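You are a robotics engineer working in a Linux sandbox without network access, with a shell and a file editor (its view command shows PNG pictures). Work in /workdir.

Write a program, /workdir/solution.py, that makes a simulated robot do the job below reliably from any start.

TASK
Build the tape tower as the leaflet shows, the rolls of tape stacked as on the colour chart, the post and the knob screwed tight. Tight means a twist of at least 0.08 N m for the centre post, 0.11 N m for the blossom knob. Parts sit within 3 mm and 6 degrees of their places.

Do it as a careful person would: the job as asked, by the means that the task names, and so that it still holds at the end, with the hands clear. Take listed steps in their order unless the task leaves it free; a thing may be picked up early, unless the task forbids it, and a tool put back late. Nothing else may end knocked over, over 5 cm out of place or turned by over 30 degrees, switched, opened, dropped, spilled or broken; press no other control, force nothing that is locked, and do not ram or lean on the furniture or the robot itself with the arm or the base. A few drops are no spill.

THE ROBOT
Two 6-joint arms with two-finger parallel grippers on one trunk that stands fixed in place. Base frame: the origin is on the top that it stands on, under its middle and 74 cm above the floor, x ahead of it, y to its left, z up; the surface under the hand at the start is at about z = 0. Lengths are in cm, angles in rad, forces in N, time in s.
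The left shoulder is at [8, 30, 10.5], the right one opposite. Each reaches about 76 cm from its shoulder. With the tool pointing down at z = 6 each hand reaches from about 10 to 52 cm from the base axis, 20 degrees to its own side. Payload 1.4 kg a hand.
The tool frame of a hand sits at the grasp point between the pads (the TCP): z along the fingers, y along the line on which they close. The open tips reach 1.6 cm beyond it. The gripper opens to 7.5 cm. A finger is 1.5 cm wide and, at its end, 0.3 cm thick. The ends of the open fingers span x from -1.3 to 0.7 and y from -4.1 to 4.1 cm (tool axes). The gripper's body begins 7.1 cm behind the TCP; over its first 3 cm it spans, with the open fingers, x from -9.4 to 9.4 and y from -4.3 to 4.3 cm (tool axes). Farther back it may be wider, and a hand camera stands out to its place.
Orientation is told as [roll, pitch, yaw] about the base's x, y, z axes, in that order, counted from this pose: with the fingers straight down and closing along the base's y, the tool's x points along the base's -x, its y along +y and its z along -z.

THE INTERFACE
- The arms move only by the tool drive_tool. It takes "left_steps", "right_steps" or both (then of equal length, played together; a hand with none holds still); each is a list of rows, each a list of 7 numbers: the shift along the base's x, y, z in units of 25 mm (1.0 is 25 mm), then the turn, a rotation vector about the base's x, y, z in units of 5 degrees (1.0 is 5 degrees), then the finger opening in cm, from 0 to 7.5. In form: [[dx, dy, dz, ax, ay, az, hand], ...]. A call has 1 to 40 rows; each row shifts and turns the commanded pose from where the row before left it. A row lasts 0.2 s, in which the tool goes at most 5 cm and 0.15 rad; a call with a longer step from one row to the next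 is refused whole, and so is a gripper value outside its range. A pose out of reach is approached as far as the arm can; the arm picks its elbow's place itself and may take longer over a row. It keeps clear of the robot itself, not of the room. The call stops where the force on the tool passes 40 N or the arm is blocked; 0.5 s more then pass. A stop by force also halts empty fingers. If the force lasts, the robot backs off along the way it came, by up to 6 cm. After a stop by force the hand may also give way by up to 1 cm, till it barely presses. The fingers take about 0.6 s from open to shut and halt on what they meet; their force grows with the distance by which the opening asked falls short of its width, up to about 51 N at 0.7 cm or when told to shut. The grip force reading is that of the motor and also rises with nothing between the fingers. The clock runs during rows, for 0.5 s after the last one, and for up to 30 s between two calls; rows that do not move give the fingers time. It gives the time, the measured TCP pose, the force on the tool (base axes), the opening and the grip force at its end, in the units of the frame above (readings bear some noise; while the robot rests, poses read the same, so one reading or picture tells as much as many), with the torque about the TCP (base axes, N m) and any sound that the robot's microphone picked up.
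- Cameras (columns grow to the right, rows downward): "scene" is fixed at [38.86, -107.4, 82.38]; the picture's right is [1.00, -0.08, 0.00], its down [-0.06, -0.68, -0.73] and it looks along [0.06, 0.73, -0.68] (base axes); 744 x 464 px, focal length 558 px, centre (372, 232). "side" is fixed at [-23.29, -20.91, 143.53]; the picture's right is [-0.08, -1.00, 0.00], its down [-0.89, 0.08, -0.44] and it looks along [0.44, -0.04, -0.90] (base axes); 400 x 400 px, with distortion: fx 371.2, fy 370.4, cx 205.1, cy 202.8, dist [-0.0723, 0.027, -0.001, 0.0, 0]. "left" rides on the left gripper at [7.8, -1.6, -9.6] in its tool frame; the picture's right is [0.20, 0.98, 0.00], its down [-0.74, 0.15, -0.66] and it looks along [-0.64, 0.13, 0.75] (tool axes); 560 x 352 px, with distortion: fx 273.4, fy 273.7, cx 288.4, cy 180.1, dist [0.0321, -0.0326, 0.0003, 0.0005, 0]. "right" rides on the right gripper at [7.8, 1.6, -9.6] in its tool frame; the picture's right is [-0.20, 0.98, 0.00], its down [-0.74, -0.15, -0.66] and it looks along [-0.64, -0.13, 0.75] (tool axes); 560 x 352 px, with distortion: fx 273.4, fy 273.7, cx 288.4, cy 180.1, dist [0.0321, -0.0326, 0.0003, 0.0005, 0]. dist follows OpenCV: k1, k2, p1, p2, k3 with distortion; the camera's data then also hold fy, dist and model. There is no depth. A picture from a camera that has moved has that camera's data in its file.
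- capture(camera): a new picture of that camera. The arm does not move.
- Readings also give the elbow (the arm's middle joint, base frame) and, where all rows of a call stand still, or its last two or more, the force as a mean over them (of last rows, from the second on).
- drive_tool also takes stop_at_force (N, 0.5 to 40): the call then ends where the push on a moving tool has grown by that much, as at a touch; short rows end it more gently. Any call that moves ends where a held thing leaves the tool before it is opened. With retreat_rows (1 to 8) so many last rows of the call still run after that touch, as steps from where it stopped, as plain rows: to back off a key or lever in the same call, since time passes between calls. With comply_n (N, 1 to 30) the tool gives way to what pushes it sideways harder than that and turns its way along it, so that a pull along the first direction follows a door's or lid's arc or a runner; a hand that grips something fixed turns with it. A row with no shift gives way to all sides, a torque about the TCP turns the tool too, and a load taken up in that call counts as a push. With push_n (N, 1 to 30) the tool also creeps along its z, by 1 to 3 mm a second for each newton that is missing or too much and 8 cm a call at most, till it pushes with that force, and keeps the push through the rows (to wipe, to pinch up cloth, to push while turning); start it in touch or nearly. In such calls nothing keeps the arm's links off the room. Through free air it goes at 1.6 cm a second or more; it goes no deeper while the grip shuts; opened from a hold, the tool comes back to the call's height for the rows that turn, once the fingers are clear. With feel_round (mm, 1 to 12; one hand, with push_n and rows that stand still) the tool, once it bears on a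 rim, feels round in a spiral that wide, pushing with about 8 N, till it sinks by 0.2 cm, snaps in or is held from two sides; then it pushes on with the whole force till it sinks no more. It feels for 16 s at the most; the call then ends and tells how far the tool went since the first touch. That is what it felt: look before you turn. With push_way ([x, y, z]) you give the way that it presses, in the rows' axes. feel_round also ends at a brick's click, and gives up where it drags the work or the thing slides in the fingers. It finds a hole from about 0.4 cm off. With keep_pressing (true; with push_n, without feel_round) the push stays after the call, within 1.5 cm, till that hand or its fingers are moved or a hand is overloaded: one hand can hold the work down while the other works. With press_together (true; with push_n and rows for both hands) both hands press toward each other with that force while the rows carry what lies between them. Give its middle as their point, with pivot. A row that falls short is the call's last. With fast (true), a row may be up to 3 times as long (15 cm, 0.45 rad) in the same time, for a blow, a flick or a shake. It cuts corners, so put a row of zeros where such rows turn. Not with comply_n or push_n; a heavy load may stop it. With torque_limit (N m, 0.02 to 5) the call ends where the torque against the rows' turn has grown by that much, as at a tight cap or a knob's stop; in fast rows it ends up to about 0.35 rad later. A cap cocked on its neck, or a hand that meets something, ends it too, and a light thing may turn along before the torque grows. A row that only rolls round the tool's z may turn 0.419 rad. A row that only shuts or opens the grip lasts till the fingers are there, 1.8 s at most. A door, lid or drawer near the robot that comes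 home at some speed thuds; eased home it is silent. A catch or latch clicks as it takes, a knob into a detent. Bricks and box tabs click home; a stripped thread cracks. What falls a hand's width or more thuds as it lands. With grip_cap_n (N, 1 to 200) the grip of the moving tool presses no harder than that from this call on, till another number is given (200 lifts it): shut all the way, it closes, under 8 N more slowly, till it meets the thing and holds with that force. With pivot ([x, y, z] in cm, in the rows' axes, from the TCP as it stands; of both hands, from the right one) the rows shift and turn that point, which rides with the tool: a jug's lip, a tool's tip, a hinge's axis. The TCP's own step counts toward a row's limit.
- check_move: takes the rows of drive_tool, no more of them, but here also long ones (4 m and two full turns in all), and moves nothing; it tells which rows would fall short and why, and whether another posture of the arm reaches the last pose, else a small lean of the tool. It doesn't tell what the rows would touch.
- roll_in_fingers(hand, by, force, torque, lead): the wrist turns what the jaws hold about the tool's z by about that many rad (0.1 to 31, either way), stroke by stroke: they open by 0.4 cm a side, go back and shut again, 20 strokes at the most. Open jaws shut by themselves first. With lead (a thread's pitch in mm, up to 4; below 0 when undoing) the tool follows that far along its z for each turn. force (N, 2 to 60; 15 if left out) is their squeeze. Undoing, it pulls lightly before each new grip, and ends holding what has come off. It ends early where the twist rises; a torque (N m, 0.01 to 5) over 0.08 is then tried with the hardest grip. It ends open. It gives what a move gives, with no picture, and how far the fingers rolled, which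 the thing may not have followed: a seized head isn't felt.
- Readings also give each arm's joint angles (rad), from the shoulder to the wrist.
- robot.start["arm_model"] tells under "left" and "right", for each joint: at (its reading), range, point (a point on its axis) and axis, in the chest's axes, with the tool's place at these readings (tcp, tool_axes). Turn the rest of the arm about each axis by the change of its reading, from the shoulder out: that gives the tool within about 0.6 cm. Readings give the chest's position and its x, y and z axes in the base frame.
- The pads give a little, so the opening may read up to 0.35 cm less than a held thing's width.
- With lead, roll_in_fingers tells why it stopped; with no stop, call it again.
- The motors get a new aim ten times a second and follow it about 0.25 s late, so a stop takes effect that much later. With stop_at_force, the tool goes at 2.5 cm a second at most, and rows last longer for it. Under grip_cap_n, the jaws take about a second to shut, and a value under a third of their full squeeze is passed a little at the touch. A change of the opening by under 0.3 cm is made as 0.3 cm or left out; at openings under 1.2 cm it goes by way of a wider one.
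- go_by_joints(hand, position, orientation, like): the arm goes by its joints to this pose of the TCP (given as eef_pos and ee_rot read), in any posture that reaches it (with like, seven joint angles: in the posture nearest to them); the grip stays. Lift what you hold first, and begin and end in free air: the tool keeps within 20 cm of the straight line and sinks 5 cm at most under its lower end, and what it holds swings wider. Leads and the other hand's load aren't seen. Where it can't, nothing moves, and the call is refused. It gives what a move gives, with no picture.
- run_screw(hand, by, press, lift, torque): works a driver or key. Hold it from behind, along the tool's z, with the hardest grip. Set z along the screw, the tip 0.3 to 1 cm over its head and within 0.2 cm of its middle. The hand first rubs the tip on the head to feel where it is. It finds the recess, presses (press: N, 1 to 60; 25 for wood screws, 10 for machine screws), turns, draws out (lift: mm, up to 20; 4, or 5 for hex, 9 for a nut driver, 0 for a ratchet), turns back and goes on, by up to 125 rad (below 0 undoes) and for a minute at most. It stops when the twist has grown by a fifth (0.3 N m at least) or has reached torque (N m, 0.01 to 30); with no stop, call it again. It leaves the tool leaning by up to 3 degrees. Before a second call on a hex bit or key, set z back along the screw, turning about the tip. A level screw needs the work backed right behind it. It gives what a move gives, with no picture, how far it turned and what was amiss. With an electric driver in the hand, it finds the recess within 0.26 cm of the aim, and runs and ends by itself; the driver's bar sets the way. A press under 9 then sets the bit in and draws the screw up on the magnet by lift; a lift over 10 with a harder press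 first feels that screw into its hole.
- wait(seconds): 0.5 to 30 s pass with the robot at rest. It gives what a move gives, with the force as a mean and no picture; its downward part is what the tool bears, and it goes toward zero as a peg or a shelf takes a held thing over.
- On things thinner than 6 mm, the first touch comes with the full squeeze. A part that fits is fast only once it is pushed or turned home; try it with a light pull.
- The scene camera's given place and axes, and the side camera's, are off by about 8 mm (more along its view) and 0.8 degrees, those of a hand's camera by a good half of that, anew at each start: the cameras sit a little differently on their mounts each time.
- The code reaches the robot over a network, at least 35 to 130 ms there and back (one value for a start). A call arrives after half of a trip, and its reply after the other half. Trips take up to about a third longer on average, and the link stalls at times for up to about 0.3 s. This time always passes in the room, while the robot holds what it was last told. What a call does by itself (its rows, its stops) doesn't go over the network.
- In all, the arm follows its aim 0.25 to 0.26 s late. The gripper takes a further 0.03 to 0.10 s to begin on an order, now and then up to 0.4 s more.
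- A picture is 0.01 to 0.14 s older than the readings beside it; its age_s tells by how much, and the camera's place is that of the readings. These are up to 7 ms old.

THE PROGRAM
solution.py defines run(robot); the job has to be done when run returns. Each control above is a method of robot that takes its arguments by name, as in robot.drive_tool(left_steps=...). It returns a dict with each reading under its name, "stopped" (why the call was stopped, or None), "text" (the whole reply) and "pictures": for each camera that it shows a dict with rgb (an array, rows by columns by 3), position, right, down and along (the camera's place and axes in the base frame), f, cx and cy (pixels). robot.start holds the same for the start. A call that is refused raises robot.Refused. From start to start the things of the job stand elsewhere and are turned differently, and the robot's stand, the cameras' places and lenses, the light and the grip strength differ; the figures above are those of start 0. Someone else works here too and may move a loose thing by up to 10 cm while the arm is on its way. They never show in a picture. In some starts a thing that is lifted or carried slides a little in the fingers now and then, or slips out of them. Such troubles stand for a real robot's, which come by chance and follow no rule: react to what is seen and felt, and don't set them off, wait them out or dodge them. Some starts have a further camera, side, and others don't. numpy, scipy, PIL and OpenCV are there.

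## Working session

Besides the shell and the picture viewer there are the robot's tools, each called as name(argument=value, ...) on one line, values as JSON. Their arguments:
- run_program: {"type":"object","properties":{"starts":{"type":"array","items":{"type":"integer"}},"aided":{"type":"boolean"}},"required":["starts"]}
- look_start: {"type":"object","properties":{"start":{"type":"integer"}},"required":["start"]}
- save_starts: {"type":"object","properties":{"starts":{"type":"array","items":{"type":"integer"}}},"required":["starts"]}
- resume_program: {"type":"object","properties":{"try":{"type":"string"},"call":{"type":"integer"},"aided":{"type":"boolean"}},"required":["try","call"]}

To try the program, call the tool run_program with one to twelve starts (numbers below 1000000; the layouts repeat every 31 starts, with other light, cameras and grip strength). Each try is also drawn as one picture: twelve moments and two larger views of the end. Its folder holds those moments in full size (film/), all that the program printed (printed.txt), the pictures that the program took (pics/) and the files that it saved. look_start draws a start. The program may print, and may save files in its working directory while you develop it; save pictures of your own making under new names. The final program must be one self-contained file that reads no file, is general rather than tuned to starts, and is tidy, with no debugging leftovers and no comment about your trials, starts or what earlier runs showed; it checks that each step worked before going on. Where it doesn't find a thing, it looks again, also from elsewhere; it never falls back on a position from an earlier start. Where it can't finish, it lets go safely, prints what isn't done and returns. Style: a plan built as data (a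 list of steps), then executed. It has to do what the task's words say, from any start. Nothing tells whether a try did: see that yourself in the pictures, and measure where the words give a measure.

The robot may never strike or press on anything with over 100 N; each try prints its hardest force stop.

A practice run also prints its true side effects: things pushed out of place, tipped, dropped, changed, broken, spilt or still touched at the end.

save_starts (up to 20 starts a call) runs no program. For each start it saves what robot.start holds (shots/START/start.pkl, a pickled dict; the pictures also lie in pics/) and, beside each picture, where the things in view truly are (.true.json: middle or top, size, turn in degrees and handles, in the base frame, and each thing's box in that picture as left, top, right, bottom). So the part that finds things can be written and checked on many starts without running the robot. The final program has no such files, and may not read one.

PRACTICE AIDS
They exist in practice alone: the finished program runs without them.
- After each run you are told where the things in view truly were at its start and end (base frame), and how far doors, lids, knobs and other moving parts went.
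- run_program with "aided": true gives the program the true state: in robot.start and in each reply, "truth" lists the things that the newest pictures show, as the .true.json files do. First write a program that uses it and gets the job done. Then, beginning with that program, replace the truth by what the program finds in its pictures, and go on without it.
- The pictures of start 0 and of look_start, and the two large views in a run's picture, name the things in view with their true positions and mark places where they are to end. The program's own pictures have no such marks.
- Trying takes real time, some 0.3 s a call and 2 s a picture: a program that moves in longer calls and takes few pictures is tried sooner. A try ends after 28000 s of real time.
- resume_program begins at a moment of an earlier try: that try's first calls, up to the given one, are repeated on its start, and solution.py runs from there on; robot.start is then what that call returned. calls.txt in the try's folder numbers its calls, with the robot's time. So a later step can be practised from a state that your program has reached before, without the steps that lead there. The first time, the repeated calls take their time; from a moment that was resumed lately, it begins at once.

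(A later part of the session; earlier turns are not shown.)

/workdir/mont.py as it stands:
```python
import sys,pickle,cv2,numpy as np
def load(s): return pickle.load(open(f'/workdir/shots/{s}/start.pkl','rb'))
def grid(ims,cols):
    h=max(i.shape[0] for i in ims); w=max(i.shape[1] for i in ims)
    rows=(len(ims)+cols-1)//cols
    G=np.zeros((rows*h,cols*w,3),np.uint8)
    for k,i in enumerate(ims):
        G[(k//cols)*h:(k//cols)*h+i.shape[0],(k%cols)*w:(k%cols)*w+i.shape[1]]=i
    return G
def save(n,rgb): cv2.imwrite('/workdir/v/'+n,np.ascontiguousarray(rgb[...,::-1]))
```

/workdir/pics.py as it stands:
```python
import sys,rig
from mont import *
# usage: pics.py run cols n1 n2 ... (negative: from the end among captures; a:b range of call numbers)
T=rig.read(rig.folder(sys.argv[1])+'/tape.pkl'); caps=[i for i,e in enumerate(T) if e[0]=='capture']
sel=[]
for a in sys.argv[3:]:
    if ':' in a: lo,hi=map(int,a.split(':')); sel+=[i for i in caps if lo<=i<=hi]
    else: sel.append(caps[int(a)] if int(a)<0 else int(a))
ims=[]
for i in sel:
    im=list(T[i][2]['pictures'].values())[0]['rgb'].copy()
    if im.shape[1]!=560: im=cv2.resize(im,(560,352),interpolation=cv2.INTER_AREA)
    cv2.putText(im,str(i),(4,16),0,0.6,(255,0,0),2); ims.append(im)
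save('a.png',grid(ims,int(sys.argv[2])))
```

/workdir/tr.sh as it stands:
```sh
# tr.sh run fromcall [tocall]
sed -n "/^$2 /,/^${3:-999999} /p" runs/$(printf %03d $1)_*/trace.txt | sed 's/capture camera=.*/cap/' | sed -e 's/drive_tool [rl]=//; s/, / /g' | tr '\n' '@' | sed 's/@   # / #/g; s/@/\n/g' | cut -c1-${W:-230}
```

resume_program(try="016_start13", call=375)

```text
start 13: the program ran to its end; ended at 641 s after 64 calls; force stops 0; side effects: tower knob is still touched; picture: runs/017_start13/film.png
truly, at the start (base frame, cm): wooden spindle middle [54.6, -25.4, 3.8], turned -140.0 degrees; wooden spindle middle [58.5, -13.0, 3.8], turned -71.0 degrees; wooden spindle middle [39.9, -4.8, 3.8], turned 70.0 degrees; red tape roll middle [28.0, -15.5, 0.8], turned -92.0 degrees; orange tape roll middle [52.0, -37.2, 0.8], turned 137.0 degrees; yellow tape roll middle [25.5, -30.1, 0.8], turned -87.0 degrees; white tape roll middle [53.2, -8.3, 0.8], turned 108.0 degrees; blue tape roll middle [33.1, -43.6, 0.8], turned 55.0 degrees; teal tape roll middle [36.6, -9.9, 0.8], turned -119.0 degrees; green tape roll middle [73.3, -47.5, 0.8], turned -39.0 degrees; grey tape roll middle [18.5, -11.0, 0.8], turned 84.0 degrees; black tape roll middle [29.6, 8.4, 0.8], turned -7.0 degrees; brown tape roll middle [47.4, -52.5, 0.8], turned 86.0 degrees; purple tape roll middle [17.3, -21.6, 0.8], turned 38.0 degrees; pink tape roll middle [55.9, -47.7, 0.8], turned 153.0 degrees; pink top plate middle [65.9, -30.4, 1.0], turned 133.0 degrees
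truly, at the end (base frame, cm): wooden spindle middle [46.3, -23.1, 5.8], turned -135.0 degrees; wooden spindle middle [40.3, -17.3, 5.8], turned -70.0 degrees; wooden spindle middle [38.3, -25.4, 5.8], turned 51.0 degrees; red tape roll middle [40.3, -17.4, 2.8], turned -105.0 degrees; orange tape roll middle [52.0, -37.2, 0.8], turned 137.0 degrees; yellow tape roll middle [25.5, -30.1, 0.8], turned -87.0 degrees; white tape roll middle [53.2, -8.3, 0.8], turned 108.0 degrees; blue tape roll middle [38.3, -25.2, 2.8], turned 90.0 degrees; teal tape roll middle [36.6, -9.9, 0.8], turned -119.0 degrees; green tape roll middle [73.3, -47.5, 0.8], turned -39.0 degrees; grey tape roll middle [18.5, -11.0, 0.8], turned 84.0 degrees; black tape roll middle [29.6, 8.4, 0.8], turned -7.0 degrees; brown tape roll middle [47.4, -52.5, 0.8], turned 86.0 degrees; purple tape roll middle [17.3, -21.6, 0.8], turned 38.0 degrees; pink tape roll middle [55.9, -47.7, 0.8], turned 153.0 degrees; pink top plate middle [41.3, -20.7, 9.7], turned -164.0 degrees
```

```bash
cd /workdir; sh tr.sh 17 376 | sed 's/ d\[[^]]*\] r\[[^]]*\]//; s/-> t[0-9.]* \[[^]]*\]//; s/lag.*//' | tr -s ' ' | sed 's/n1 w0.0 //'; python3 pics.py 17 4 384:420
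```

```text
376 F[-1.4 -0.5 0.4] T[0.03 -0.01 -0.01] w2.9/25.7
377 n3 w4.5 F[-0.6 0.5 -0.6] T[-0.02 0.0 0.04] w4.5/0.0
378 n4 w4.5 F[-3.3 0.2 -3.5] T[-0.02 -0.04 0.0] w4.5/0.0 #err [-0.16 -0.55 -0.18] [-0.19 0.35 -0.65]
379 n13 w4.5 F[3.5 0.9 1.6] T[0.08 -0.01 0.1] w4.5/0.0 #err [0.39 0.23 0.09] [ 0.64 -0.37 0.01]
380 cap
381 n9 w4.5 F[0.3 -0.5 0.5] T[0.0 0.01 0.04] w4.5/0.0 #err [-0.03 -0.19 0.36] [-0.35 -0.34 -0.26]
382 cap
383 n2 w7.5 F[-0.2 -0.8 -0.8] T[0.07 0.04 -0.05] w7.51/0.1 #err [0.13 0.25 0.01] [ 0.23 -0.07 0.18]
384 cap #see [ 8.18 -7.42 0. ] [ 0. -0. 3.43] 0.77 50
385 n6 w5.5 F[0.2 0.4 1.1] T[-0.02 -0.01 0.02] w5.51/0.1 #err [-0.35 -0.16 -0.01] [-0.07 0.12 -0.01]
386 cap #see [ 8.12 -7.39 0. ] [ 0. -0. 3.42] 0.65 42
387 n8 w5.5 F[0.1 0.4 0.7] T[0.0 0.02 0.02] w5.51/0.1 #err [-0.29 -0.27 -0.06] [-0.09 0.12 -0.18]
388 n3 w0.0 grip_cap_n=20 F[-0.1 0.0 0.4] T[0.03 0.04 -0.02] w3.17/16.6
389 n3 w0.0 F[0.6 -3.3 -0.6] T[0.02 0.01 -0.01] w3.17/16.1 #err [-0.27 -0.25 -0.26] [-0.31 0.13 0.16]
390 n5 w0.0 F[-0.4 -3.1 -2.6] T[0.03 0.02 0.08] w3.17/15.6 #err [-0.31 -0.28 -0.3 ] [-0.53 0.14 0.04]
391 cap #see [ 7.52 -10.26 11.9 ] [-0.25 -0.76 2.53] 0.52 26 #hold [-0.1 -0.27 1.92] [-0.15 0.03 1.94] [-0.13 -0.77 -0.77]
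392 n14 w0.0 F[-0.3 -0.3 -1.8] T[0.0 0.03 0.06] w3.17/16.4 #err [-0.1 -0.08 0.01] [ 0.07 -0.18 0.22]
393 n9 w0.0 F[-1.8 -0.3 -0.4] T[0.01 0.05 -0.02] w3.17/15.8 #err [ 0.03 -0.01 -0.01] [ 0.15 -0.16 -0.09]
394 n3 w0.0 F[-0.2 0.5 -0.1] T[0.02 -0.02 -0.02] w3.17/15.9 #err [ 0.1 0.13 -0.06] [ 0.07 -0.12 0.13]
395 cap #see [ 41.37 -21.2 8.66] [ -0.04 0.02 106.1 ] 0.34 29 #see [ 41.49 -21.1 12.38] [ 0.25 -0.44 -69.05] 0.37 19 #hold [-0.15 0.03 1.94] [-0.13 0. 1.94]
396 F[4.4 0.9 1.4] T[0.03 0.06 0.03] w3.17/15.6 #at [ 0.01 0.01 12.34] 0.2 
397 F[3.0 1.0 0.7] T[0.07 -0.03 0.06] w3.17/16.1 #at [ 0.01 0.05 12.01] 0.3 
398 F[-4.0 -0.7 -2.0] T[-0.03 -0.03 -0.03] w3.17/15.7 #at [ 0.1 -0.19 11.72] 0.2 
399 F[5.9 0.9 1.4] T[0.0 0.06 0.04] w3.17/15.9 #at [ 0.08 -0. 11.71] 0.3 
400 F[5.8 0.6 3.7] T[0.04 0.06 0.01] w3.17/16.2 #at [ 0.07 -0. 11.7 ] 0.4 
401 F[-4.1 -3.4 -0.3] T[-0.02 -0.04 -0.01] w3.17/15.7 #at [ 0.04 -0. 11.65] 0.8 
402 cap
403 F[-1.3 -0.7 -0.8] T[-0.06 0.0 0.01] w3.17/16.0
404 n14 w0.0 F[0.8 0.5 -0.2] T[0.03 -0.03 0.04] w3.17/15.6 #err [ 0.14 0.1 -0.11] [-0.15 0.39 0.03]
405 n3 w4.6 F[1.2 0.3 0.3] T[0.0 0.01 0.01] w4.57/0.2
406 cap #plate [ 41.42 -21.29 8.67] 106.2 0.43 knob [-0. -0.01 2.43] 46.4 0.45
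407 n28 w4.6 F[3.1 1.6 0.9] T[-0.02 -0.02 -0.06] w4.57/0.0 #err [0.1 0.07 0.08] [ 0.07 0.54 -0.33]
408 cap #plate [ 41.37 -21.28 8.71] 106.5 0.29 knob [-0.02 -0. 2.33] 43.6 0.34
409 n3 w0.0 grip_cap_n=12 F[0.1 -0.2 -0.2] T[-0.02 0.09 -0.01] w3.22/8.0
410 n14 w0.0 F[5.7 1.5 1.8] T[-0.1 0.05 0.08] w3.2/7.4 #err [ 0.21 -0.12 0.14] [ 0.22 -0.16 -0.11]
411 n14 w0.0 F[0.6 0.3 1.3] T[-0.1 0.07 0.01] w3.19/14.4 #err [ 0.07 -0.15 0.08] [-0.25 -0.45 -0.08]
412 n3 w4.6 F[0.2 -0.1 -0.1] T[-0.01 -0.03 0.01] w4.57/0.0
413 cap #plate [ 41.37 -21.2 8.65] 106.0 0.46 knob [ 0.01 -0.01 2.45] 2.5 0.35
414 n28 w4.6 F[5.2 2.1 2.1] T[0.01 0.01 -0.03] w4.57/0.1 #err [0.04 0.18 0.07] [-0.2 -0.17 -0.34]
415 cap #plate [ 41.37 -21.24 8.7 ] 106.6 0.4 knob [-0.01 0. 2.28] 3.0 0.42
416 n3 w0.0 grip_cap_n=12 F[-1.1 0.0 -0.7] T[0.04 -0.1 0.03] w3.26/7.0
417 n14 w0.0 F[2.7 0.2 0.2] T[0.03 0.09 0.07] w3.26/7.0 #err [ 0.27 -0.01 0.01] [-0.29 0.09 0.53]
418 n14 w0.0 F[2.0 -0.2 0.2] T[0.03 -0.1 0.05] w3.26/7.4 #err [ 0.09 -0.22 -0.06] [-0.51 0.17 0.33]
419 n3 w4.6 F[2.5 0.9 1.9] T[-0.03 0.02 0.04] w4.55/0.0
420 cap #plate [ 41.38 -21.15 8.65] 106.3 0.44 knob [-0. -0. 2.37] 28.5 0.42
421 n28 w4.6 F[-0.2 -0.7 0.1] T[0.02 -0.03 0.0] w4.55/0.0 #err [-0.04 0.26 0. ] [-0.82 0.45 -0.55]
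422 cap #plate [ 41.35 -21.23 8.68] 106.7 0.35 knob [0. 0. 2.22] 27.8 0.49
423 n3 w0.0 grip_cap_n=12 F[-0.5 0.4 -0.2] T[0.03 -0.04 0.0] w3.22/8.2
424 n14 w0.0 F[-1.5 -1.6 0.0] T[0.1 -0.05 0.12] w3.2/7.6 #err [0.33 0.13 0.08] [-0.73 0.15 0.48]
425 n14 w0.0 F[1.2 -0.2 1.3] T[0.0 -0.08 0.04] w3.2/8.0 #err [ 0.12 -0.22 0.03] [-0.61 0.1 -0.06]
426 n3 w4.6 F[1.3 -0.5 0.4] T[-0.03 -0.04 0.01] w4.61/0.1
427 cap #plate [ 41.37 -21.13 8.65] 106.2 0.47 knob [ 0.01 -0. 2.31] 54.1 0.34
428 n28 w4.6 F[4.8 1.4 2.0] T[0.0 0.02 -0.04] w4.61/0.2 #err [ 0.09 0.26 -0.02] [-0.83 0.02 -0.48]
429 cap #plate [ 41.38 -21.24 8.73] 106.5 0.37 knob [-0.01 -0. 2.18] 53.5 0.43
430 n3 w0.0 grip_cap_n=12 F[1.0 -0.2 1.6] T[-0.01 0.02 0.03] w3.11/14.1
431 n14 w0.0 F[4.0 0.5 1.0] T[-0.03 0.01 0.05] w3.11/13.6 #err [ 0.34 0.01 -0.05] [-0.24 0.54 0.14]
432 n14 w0.0 F[2.8 -0.4 1.0] T[-0.05 0.1 0.03] w3.11/12.6 #err [ 0.09 -0.24 -0.04] [-0.28 -0.06 -0.14]
433 n3 w4.6 F[1.4 -0.3 0.3] T[-0.08 -0.01 0.0] w4.61/0.0
434 cap #plate [ 41.37 -21.12 8.67] 106.4 0.45 knob [ 0. -0. 2.26] 9.0 0.37
435 n28 w4.6 F[-4.5 -0.7 -2.9] T[-0.01 -0.01 -0.08] w4.61/0.1 #err [-0.18 0.45 0.14] [-0.95 0.28 -0.28]
436 cap #plate [ 41.34 -21.23 8.72] 106.6 0.37 knob [-0.01 -0.01 2.11] 9.2 0.39
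437 n3 w0.0 grip_cap_n=12 F[-0.4 0.1 0.5] T[0.03 -0.09 0.0] w3.2/14.7
438 n14 w0.0 F[-2.8 -1.0 0.5] T[0.07 -0.03 0.06] w3.19/13.9 #err [0.49 0.08 0.19] [-0.32 -0.56 0.21]
439 n14 w0.0 F[-4.0 -2.3 0.7] T[-0.03 -0.08 0.03] w3.19/13.1 #err [ 0.1 -0.38 0.13] [-0.75 -0.56 -0.37]
```

View /workdir/v/a.png

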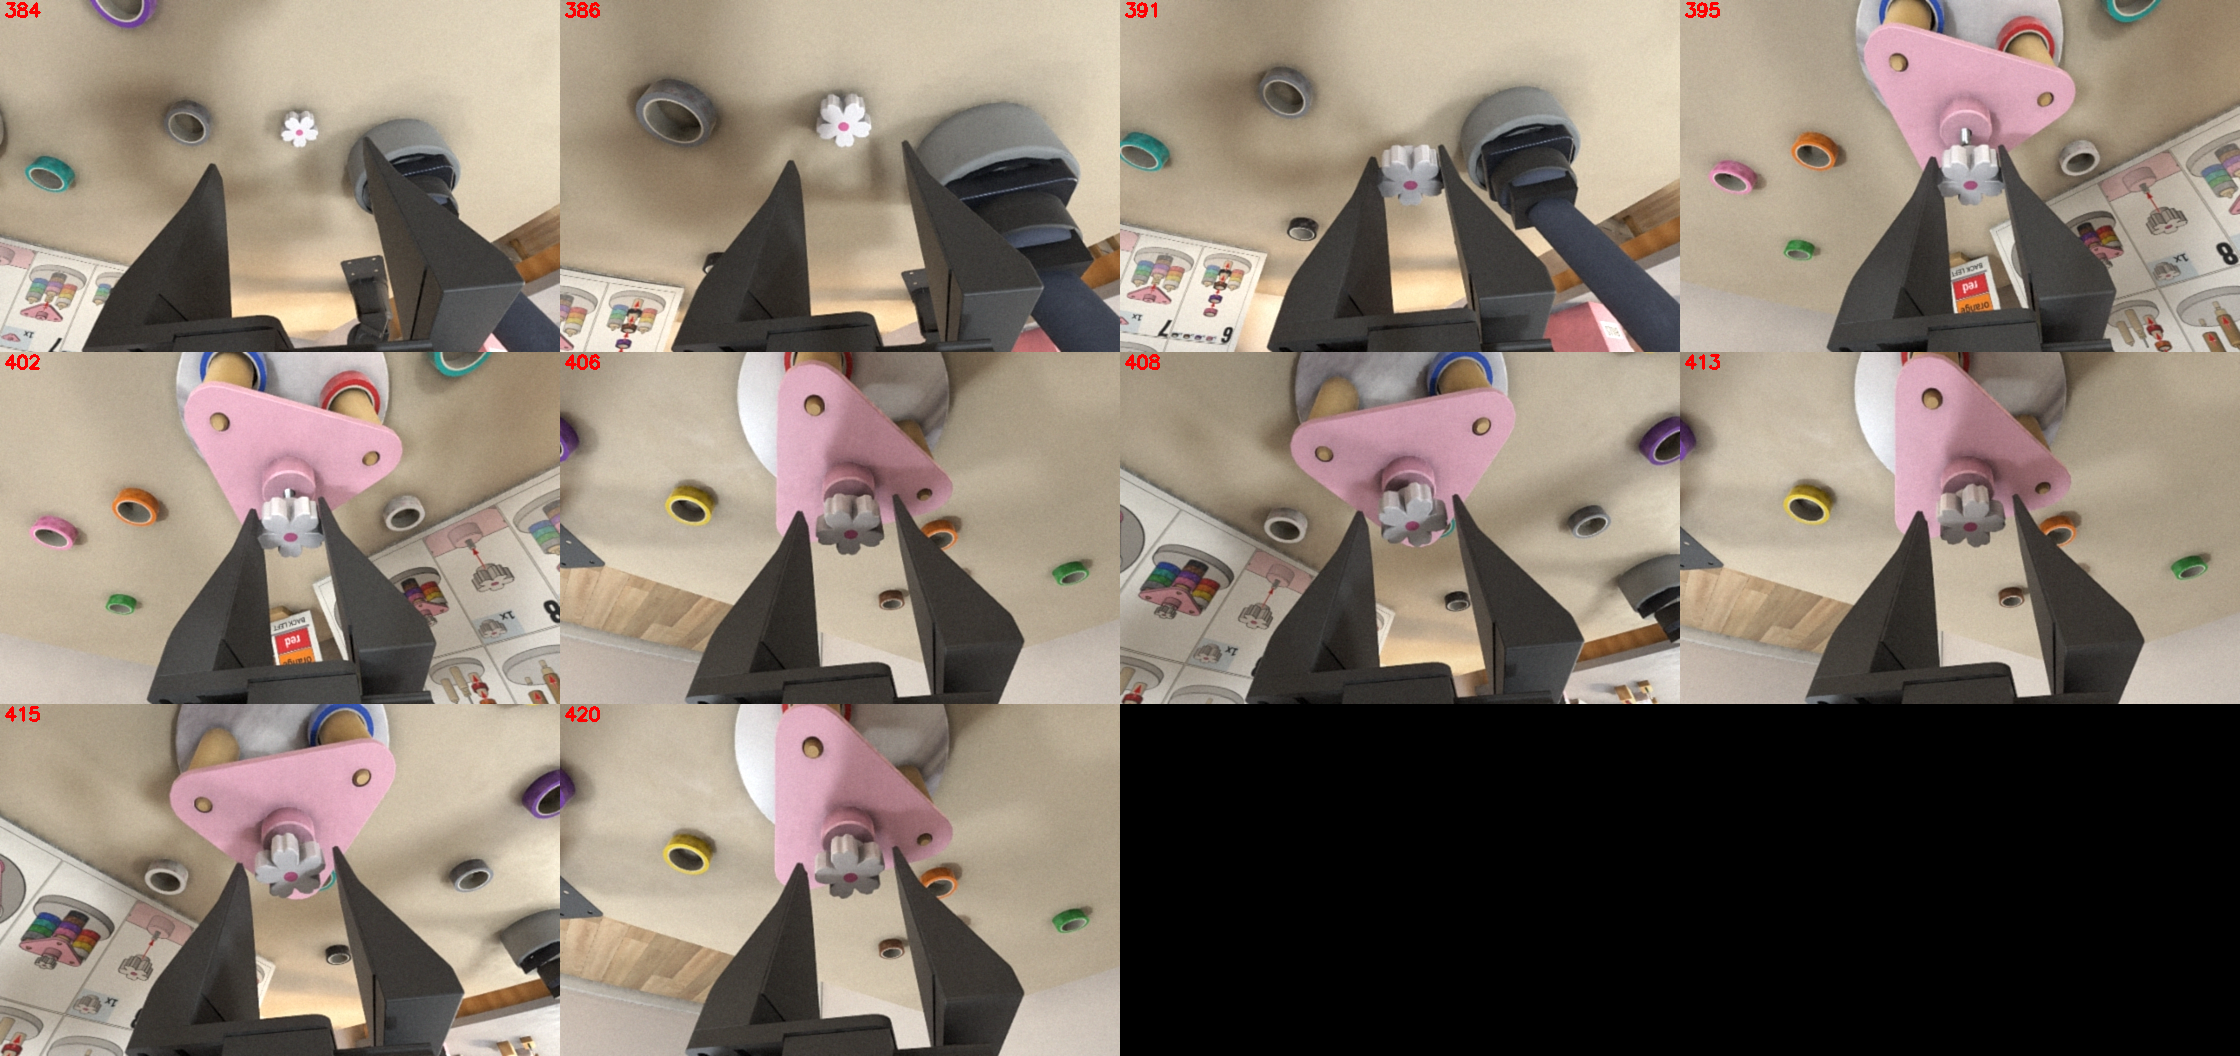

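```bash
cd /workdir && ls && wc -l src/*.py && cat src/p1_base.py
```

```text
__pycache__
build.sh
cal13.pkl
dev.py
e13.pkl
exp1.py
exp2.py
exp3.py
exp4.py
exp5.py
exp6.py
exp7.py
exp8.py
exp9.py
kin.py
main.py
mont.py
pics
pics.py
resume.json
rig.py
runs
shots
sol_exp1.py
solution.py
src
start0
t1.py
t2.py
t3.py
t4.py
tr.sh
v
vis0.py
xp.py
xq.py
xr.py
xs.py
xt.py
xu.py
zoom.py
  225 src/p1_base.py
  371 src/p2_vision.py
  149 src/p3_arm.py
  745 total
"""Builds the tape tower: centre post, spindles, rolls, top plate and blossom knob.

The arm nearest to the parts does the work. It first looks round with its hand
camera, which tells both where the parts are and how far its own readings are
off. It then works through a plan, looking before every grip and after every
step. Lengths are in cm, angles in rad, forces in N and twists in N m.
"""
import itertools
import math
from collections import namedtuple
from dataclasses import dataclass, field

import cv2
import numpy as np
from scipy.optimize import least_squares, linear_sum_assignment
from scipy.spatial.transform import Rotation

DEG = math.pi / 180
UP = np.array([0.0, 0.0, 1.0])
FINGERS_DOWN = np.diag([-1.0, 1.0, -1.0])
OPEN = 7.5

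# Sizes of the parts.
BASE_RADIUS, BASE_TOP = 7.8, 2.0
PEG_CIRCLE, PEG_RADIUS, PEG_TOP, STUD_TOP = 4.8, 0.47, 3.35, 3.2
POST_RADIUS, SHOULDER, ROD_TOP = 0.92, 6.7, 9.7
SPINDLE_RADIUS, PIN_TOP = 1.32, 7.5
ROLL_RADIUS, ROLL_BORE, ROLL_HEIGHT = 2.03, 1.5, 1.5
PLATE_THICKNESS, PLATE_CORNER, HUB_RADIUS, HUB_TOP = 0.5, 1.7, 1.45, 2.0
KNOB_RADIUS, KNOB_HEIGHT = 1.68, 2.05


class Trouble(Exception):
    """Something did not go as it should; the step may be tried again."""


# ---------------------------------------------------------------- geometry

def turn(vector):
    return cv2.Rodrigues(np.asarray(vector, float))[0]


def turn_vector(matrix):
    return Rotation.from_matrix(matrix).as_rotvec()


def turn_x(angle):
    c, s = math.cos(angle), math.sin(angle)
    return np.array([[1, 0, 0], [0, c, -s], [0, s, c]])


def turn_y(angle):
    c, s = math.cos(angle), math.sin(angle)
    return np.array([[c, 0, s], [0, 1, 0], [-s, 0, c]])


def turn_z(angle):
    c, s = math.cos(angle), math.sin(angle)
    return np.array([[c, -s, 0], [s, c, 0], [0, 0, 1]])


def squared(matrix):
    u, _, v = np.linalg.svd(matrix)
    return u @ v


def heading(angle):
    return np.array([math.cos(angle), math.sin(angle), 0.0])


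def bearing(vector):
    return math.atan2(vector[1], vector[0])


def wrapped(angle, period=2 * math.pi):
    return (angle + period / 2) % period - period / 2


def length(vector):
    return float(np.linalg.norm(vector))


def apart(a, b):
    """Distance between two places, seen from above."""
    return math.hypot(a[0] - b[0], a[1] - b[1])


def circle(count):
    angles = np.linspace(0, 2 * math.pi, count, endpoint=False)
    return np.stack([np.cos(angles), np.sin(angles), 0 * angles], 1)


def tool_axes(yaw, tilt, roll=0.0):
    """Fingers pointing down, leaned by tilt toward the bearing yaw, then rolled."""
    return turn_z(yaw) @ turn_y(-tilt) @ FINGERS_DOWN @ turn_z(roll)


class Pose:
    """A place and three axes (the columns of a matrix)."""

    def __init__(self, at=(0, 0, 0), axes=None):
        self.at = np.array(at, float)
        self.axes = np.eye(3) if axes is None else axes

    def __matmul__(self, other):
        return Pose(self.place(other.at), self.axes @ other.axes)

    def place(self, points):
        return np.asarray(points) @ self.axes.T + self.at

    def inverse(self):
        return Pose(-self.at @ self.axes, self.axes.T)

    def shifted(self, shift):
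        return Pose(self.at + shift, self.axes)

    def turned(self, vector, pivot=None):
        pivot = self.at if pivot is None else pivot
        matrix = turn(vector)
        return Pose(pivot + matrix @ (self.at - pivot), matrix @ self.axes)

    def to(self, other):
        """The shift and the turn that lead to another pose."""
        return other.at - self.at, turn_vector(other.axes @ self.axes.T)

    @property
    def yaw(self):
        return bearing(self.axes[:, 0])

    @property
    def lean(self):
        return math.acos(np.clip(self.axes[2, 2], -1, 1))


def upright(at, yaw=0.0):
    return Pose(at, turn_z(yaw))


def straight(start, end, step=1.0):
    """Poses along the straight way from one pose to another, without the first."""
    shift, spin = start.to(end)
    count = max(1, math.ceil(max(length(shift) / step, length(spin) / (0.04 * step))))
    return [start.turned(spin * k / count).shifted(shift * k / count) for k in range(1, count + 1)]


# -------------------------------------------------------------- kinematics

class Linkage:
    """Closed-form kinematics of one arm, with the errors of its readings.

    errors: zero offsets of joints 2 to 6, sag of joints 2 to 4 under the arm's
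    weight, two tilts of the foot and its height.
    """

    ERROR_SPREAD = np.array([1.5 * DEG, 1.5 * DEG, 3 * DEG, 3 * DEG, 4 * DEG,
                             0.5 * DEG, 0.5 * DEG, 0.5 * DEG, 1.5 * DEG, 1.5 * DEG, 0.6])

    def __init__(self, model, chest):
        joints = [k for k, (low, high) in enumerate(model["range"]) if high > low]
        points = np.array(model["point"])[joints] + chest
        axes = np.array(model["axis"])[joints]
        tool = Pose(np.array(model["tcp"]) + chest, squared(np.array(model["tool_axes"]).T))
        wrist = points[4] + axes[4] * ((points[5] - points[4]) @ axes[4])
        self.foot = points[0] * [1, 1, 0]
        self.shoulder = (apart(points[1], points[0]), points[1][2])
        self.links = [length(b - a) for a, b in zip(points[1:4], [points[2], points[3], wrist])]
        self.hand = (tool.at - wrist) @ tool.axes
        self.errors = np.zeros(len(self.ERROR_SPREAD))
        now = self.angles(tool)
        side, frame = heading(now[0] + 90 * DEG), turn_z(now[0]) @ turn_y(now[1:4].sum())
        sense = np.sign((axes * [UP, side, side, side, frame[:, 0], tool.axes[:, 2]]).sum(1))
        room = np.array(model["range"])[joints] - np.array(model["at"])[joints, None]
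        self.limits = np.sort(now[:, None] + sense[:, None] * room)

    def angles(self, tool):
        """Joint angles of the ideal arm for a tool pose; None where it is too far."""
        upper, fore, neck = self.links
        wrist = tool.at - tool.axes @ self.hand - self.foot
        swing = bearing(wrist)
        local = turn_z(-swing) @ tool.axes
        pitch = math.atan2(local[0, 2], local[2, 2]) % (2 * math.pi)
        out = math.hypot(wrist[0], wrist[1]) - self.shoulder[0] - neck * math.sin(pitch)
        up = wrist[2] - self.shoulder[1] - neck * math.cos(pitch)
        cosine = (out ** 2 + up ** 2 - upper ** 2 - fore ** 2) / (2 * upper * fore)
        if abs(cosine) > 1.02:
            return None
        elbow = math.acos(np.clip(cosine, -1, 1))
        lift = math.atan2(out, up) - math.atan2(fore * math.sin(elbow), upper + fore * math.cos(elbow))
        return np.array([swing, lift, elbow, pitch - lift - elbow,
                         -math.asin(np.clip(local[1, 2], -1, 1)), math.atan2(local[1, 0], local[1, 1])])

    def chain(self, angles):
        """Shoulder, elbow, end of the forearm and wrist of the ideal arm."""
        out = heading(angles[0])
        points = [self.foot + out * self.shoulder[0] + UP * self.shoulder[1]]
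        for link, pitch in zip(self.links, np.cumsum(angles[1:4])):
            points.append(points[-1] + link * (out * math.sin(pitch) + UP * math.cos(pitch)))
        return points

    def tool(self, angles):
        axes = turn_z(angles[0]) @ turn_y(angles[1:4].sum()) @ turn_x(angles[4]) @ turn_z(angles[5])
        return Pose(self.chain(angles)[-1] + axes @ self.hand, axes)

    def _offsets(self, angles, errors):
        levers = np.sin(np.cumsum(angles[1:4]))
        loads = np.array([levers @ [1.0, 0.7, 0.3], levers @ [0, 0.7, 0.3], levers[2]])
        return np.r_[0, errors[:3] + errors[5:8] * loads, errors[3:5]]

    def _footing(self, errors):
        return Pose().turned([errors[8], errors[9], 0], self.foot).shifted(UP * errors[10])

    def true_pose(self, angles, errors=None):
        """Where the tool truly is when the joints read these angles."""
        errors = self.errors if errors is None else errors
        return self._footing(errors) @ self.tool(angles + self._offsets(angles, errors))

    def solve(self, tool, margin=2 * DEG):
        """The joint readings that truly bring the tool to a pose; None if out of range."""
        angles = self.angles(self._footing(self.errors).inverse() @ tool)
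        if angles is None:
            return None
        angles = angles - self._offsets(angles, self.errors)
        inside = (angles > self.limits[:, 0] + margin) & (angles < self.limits[:, 1] - margin)
        return angles if inside.all() and angles[2] > 4 * DEG + margin else None
```

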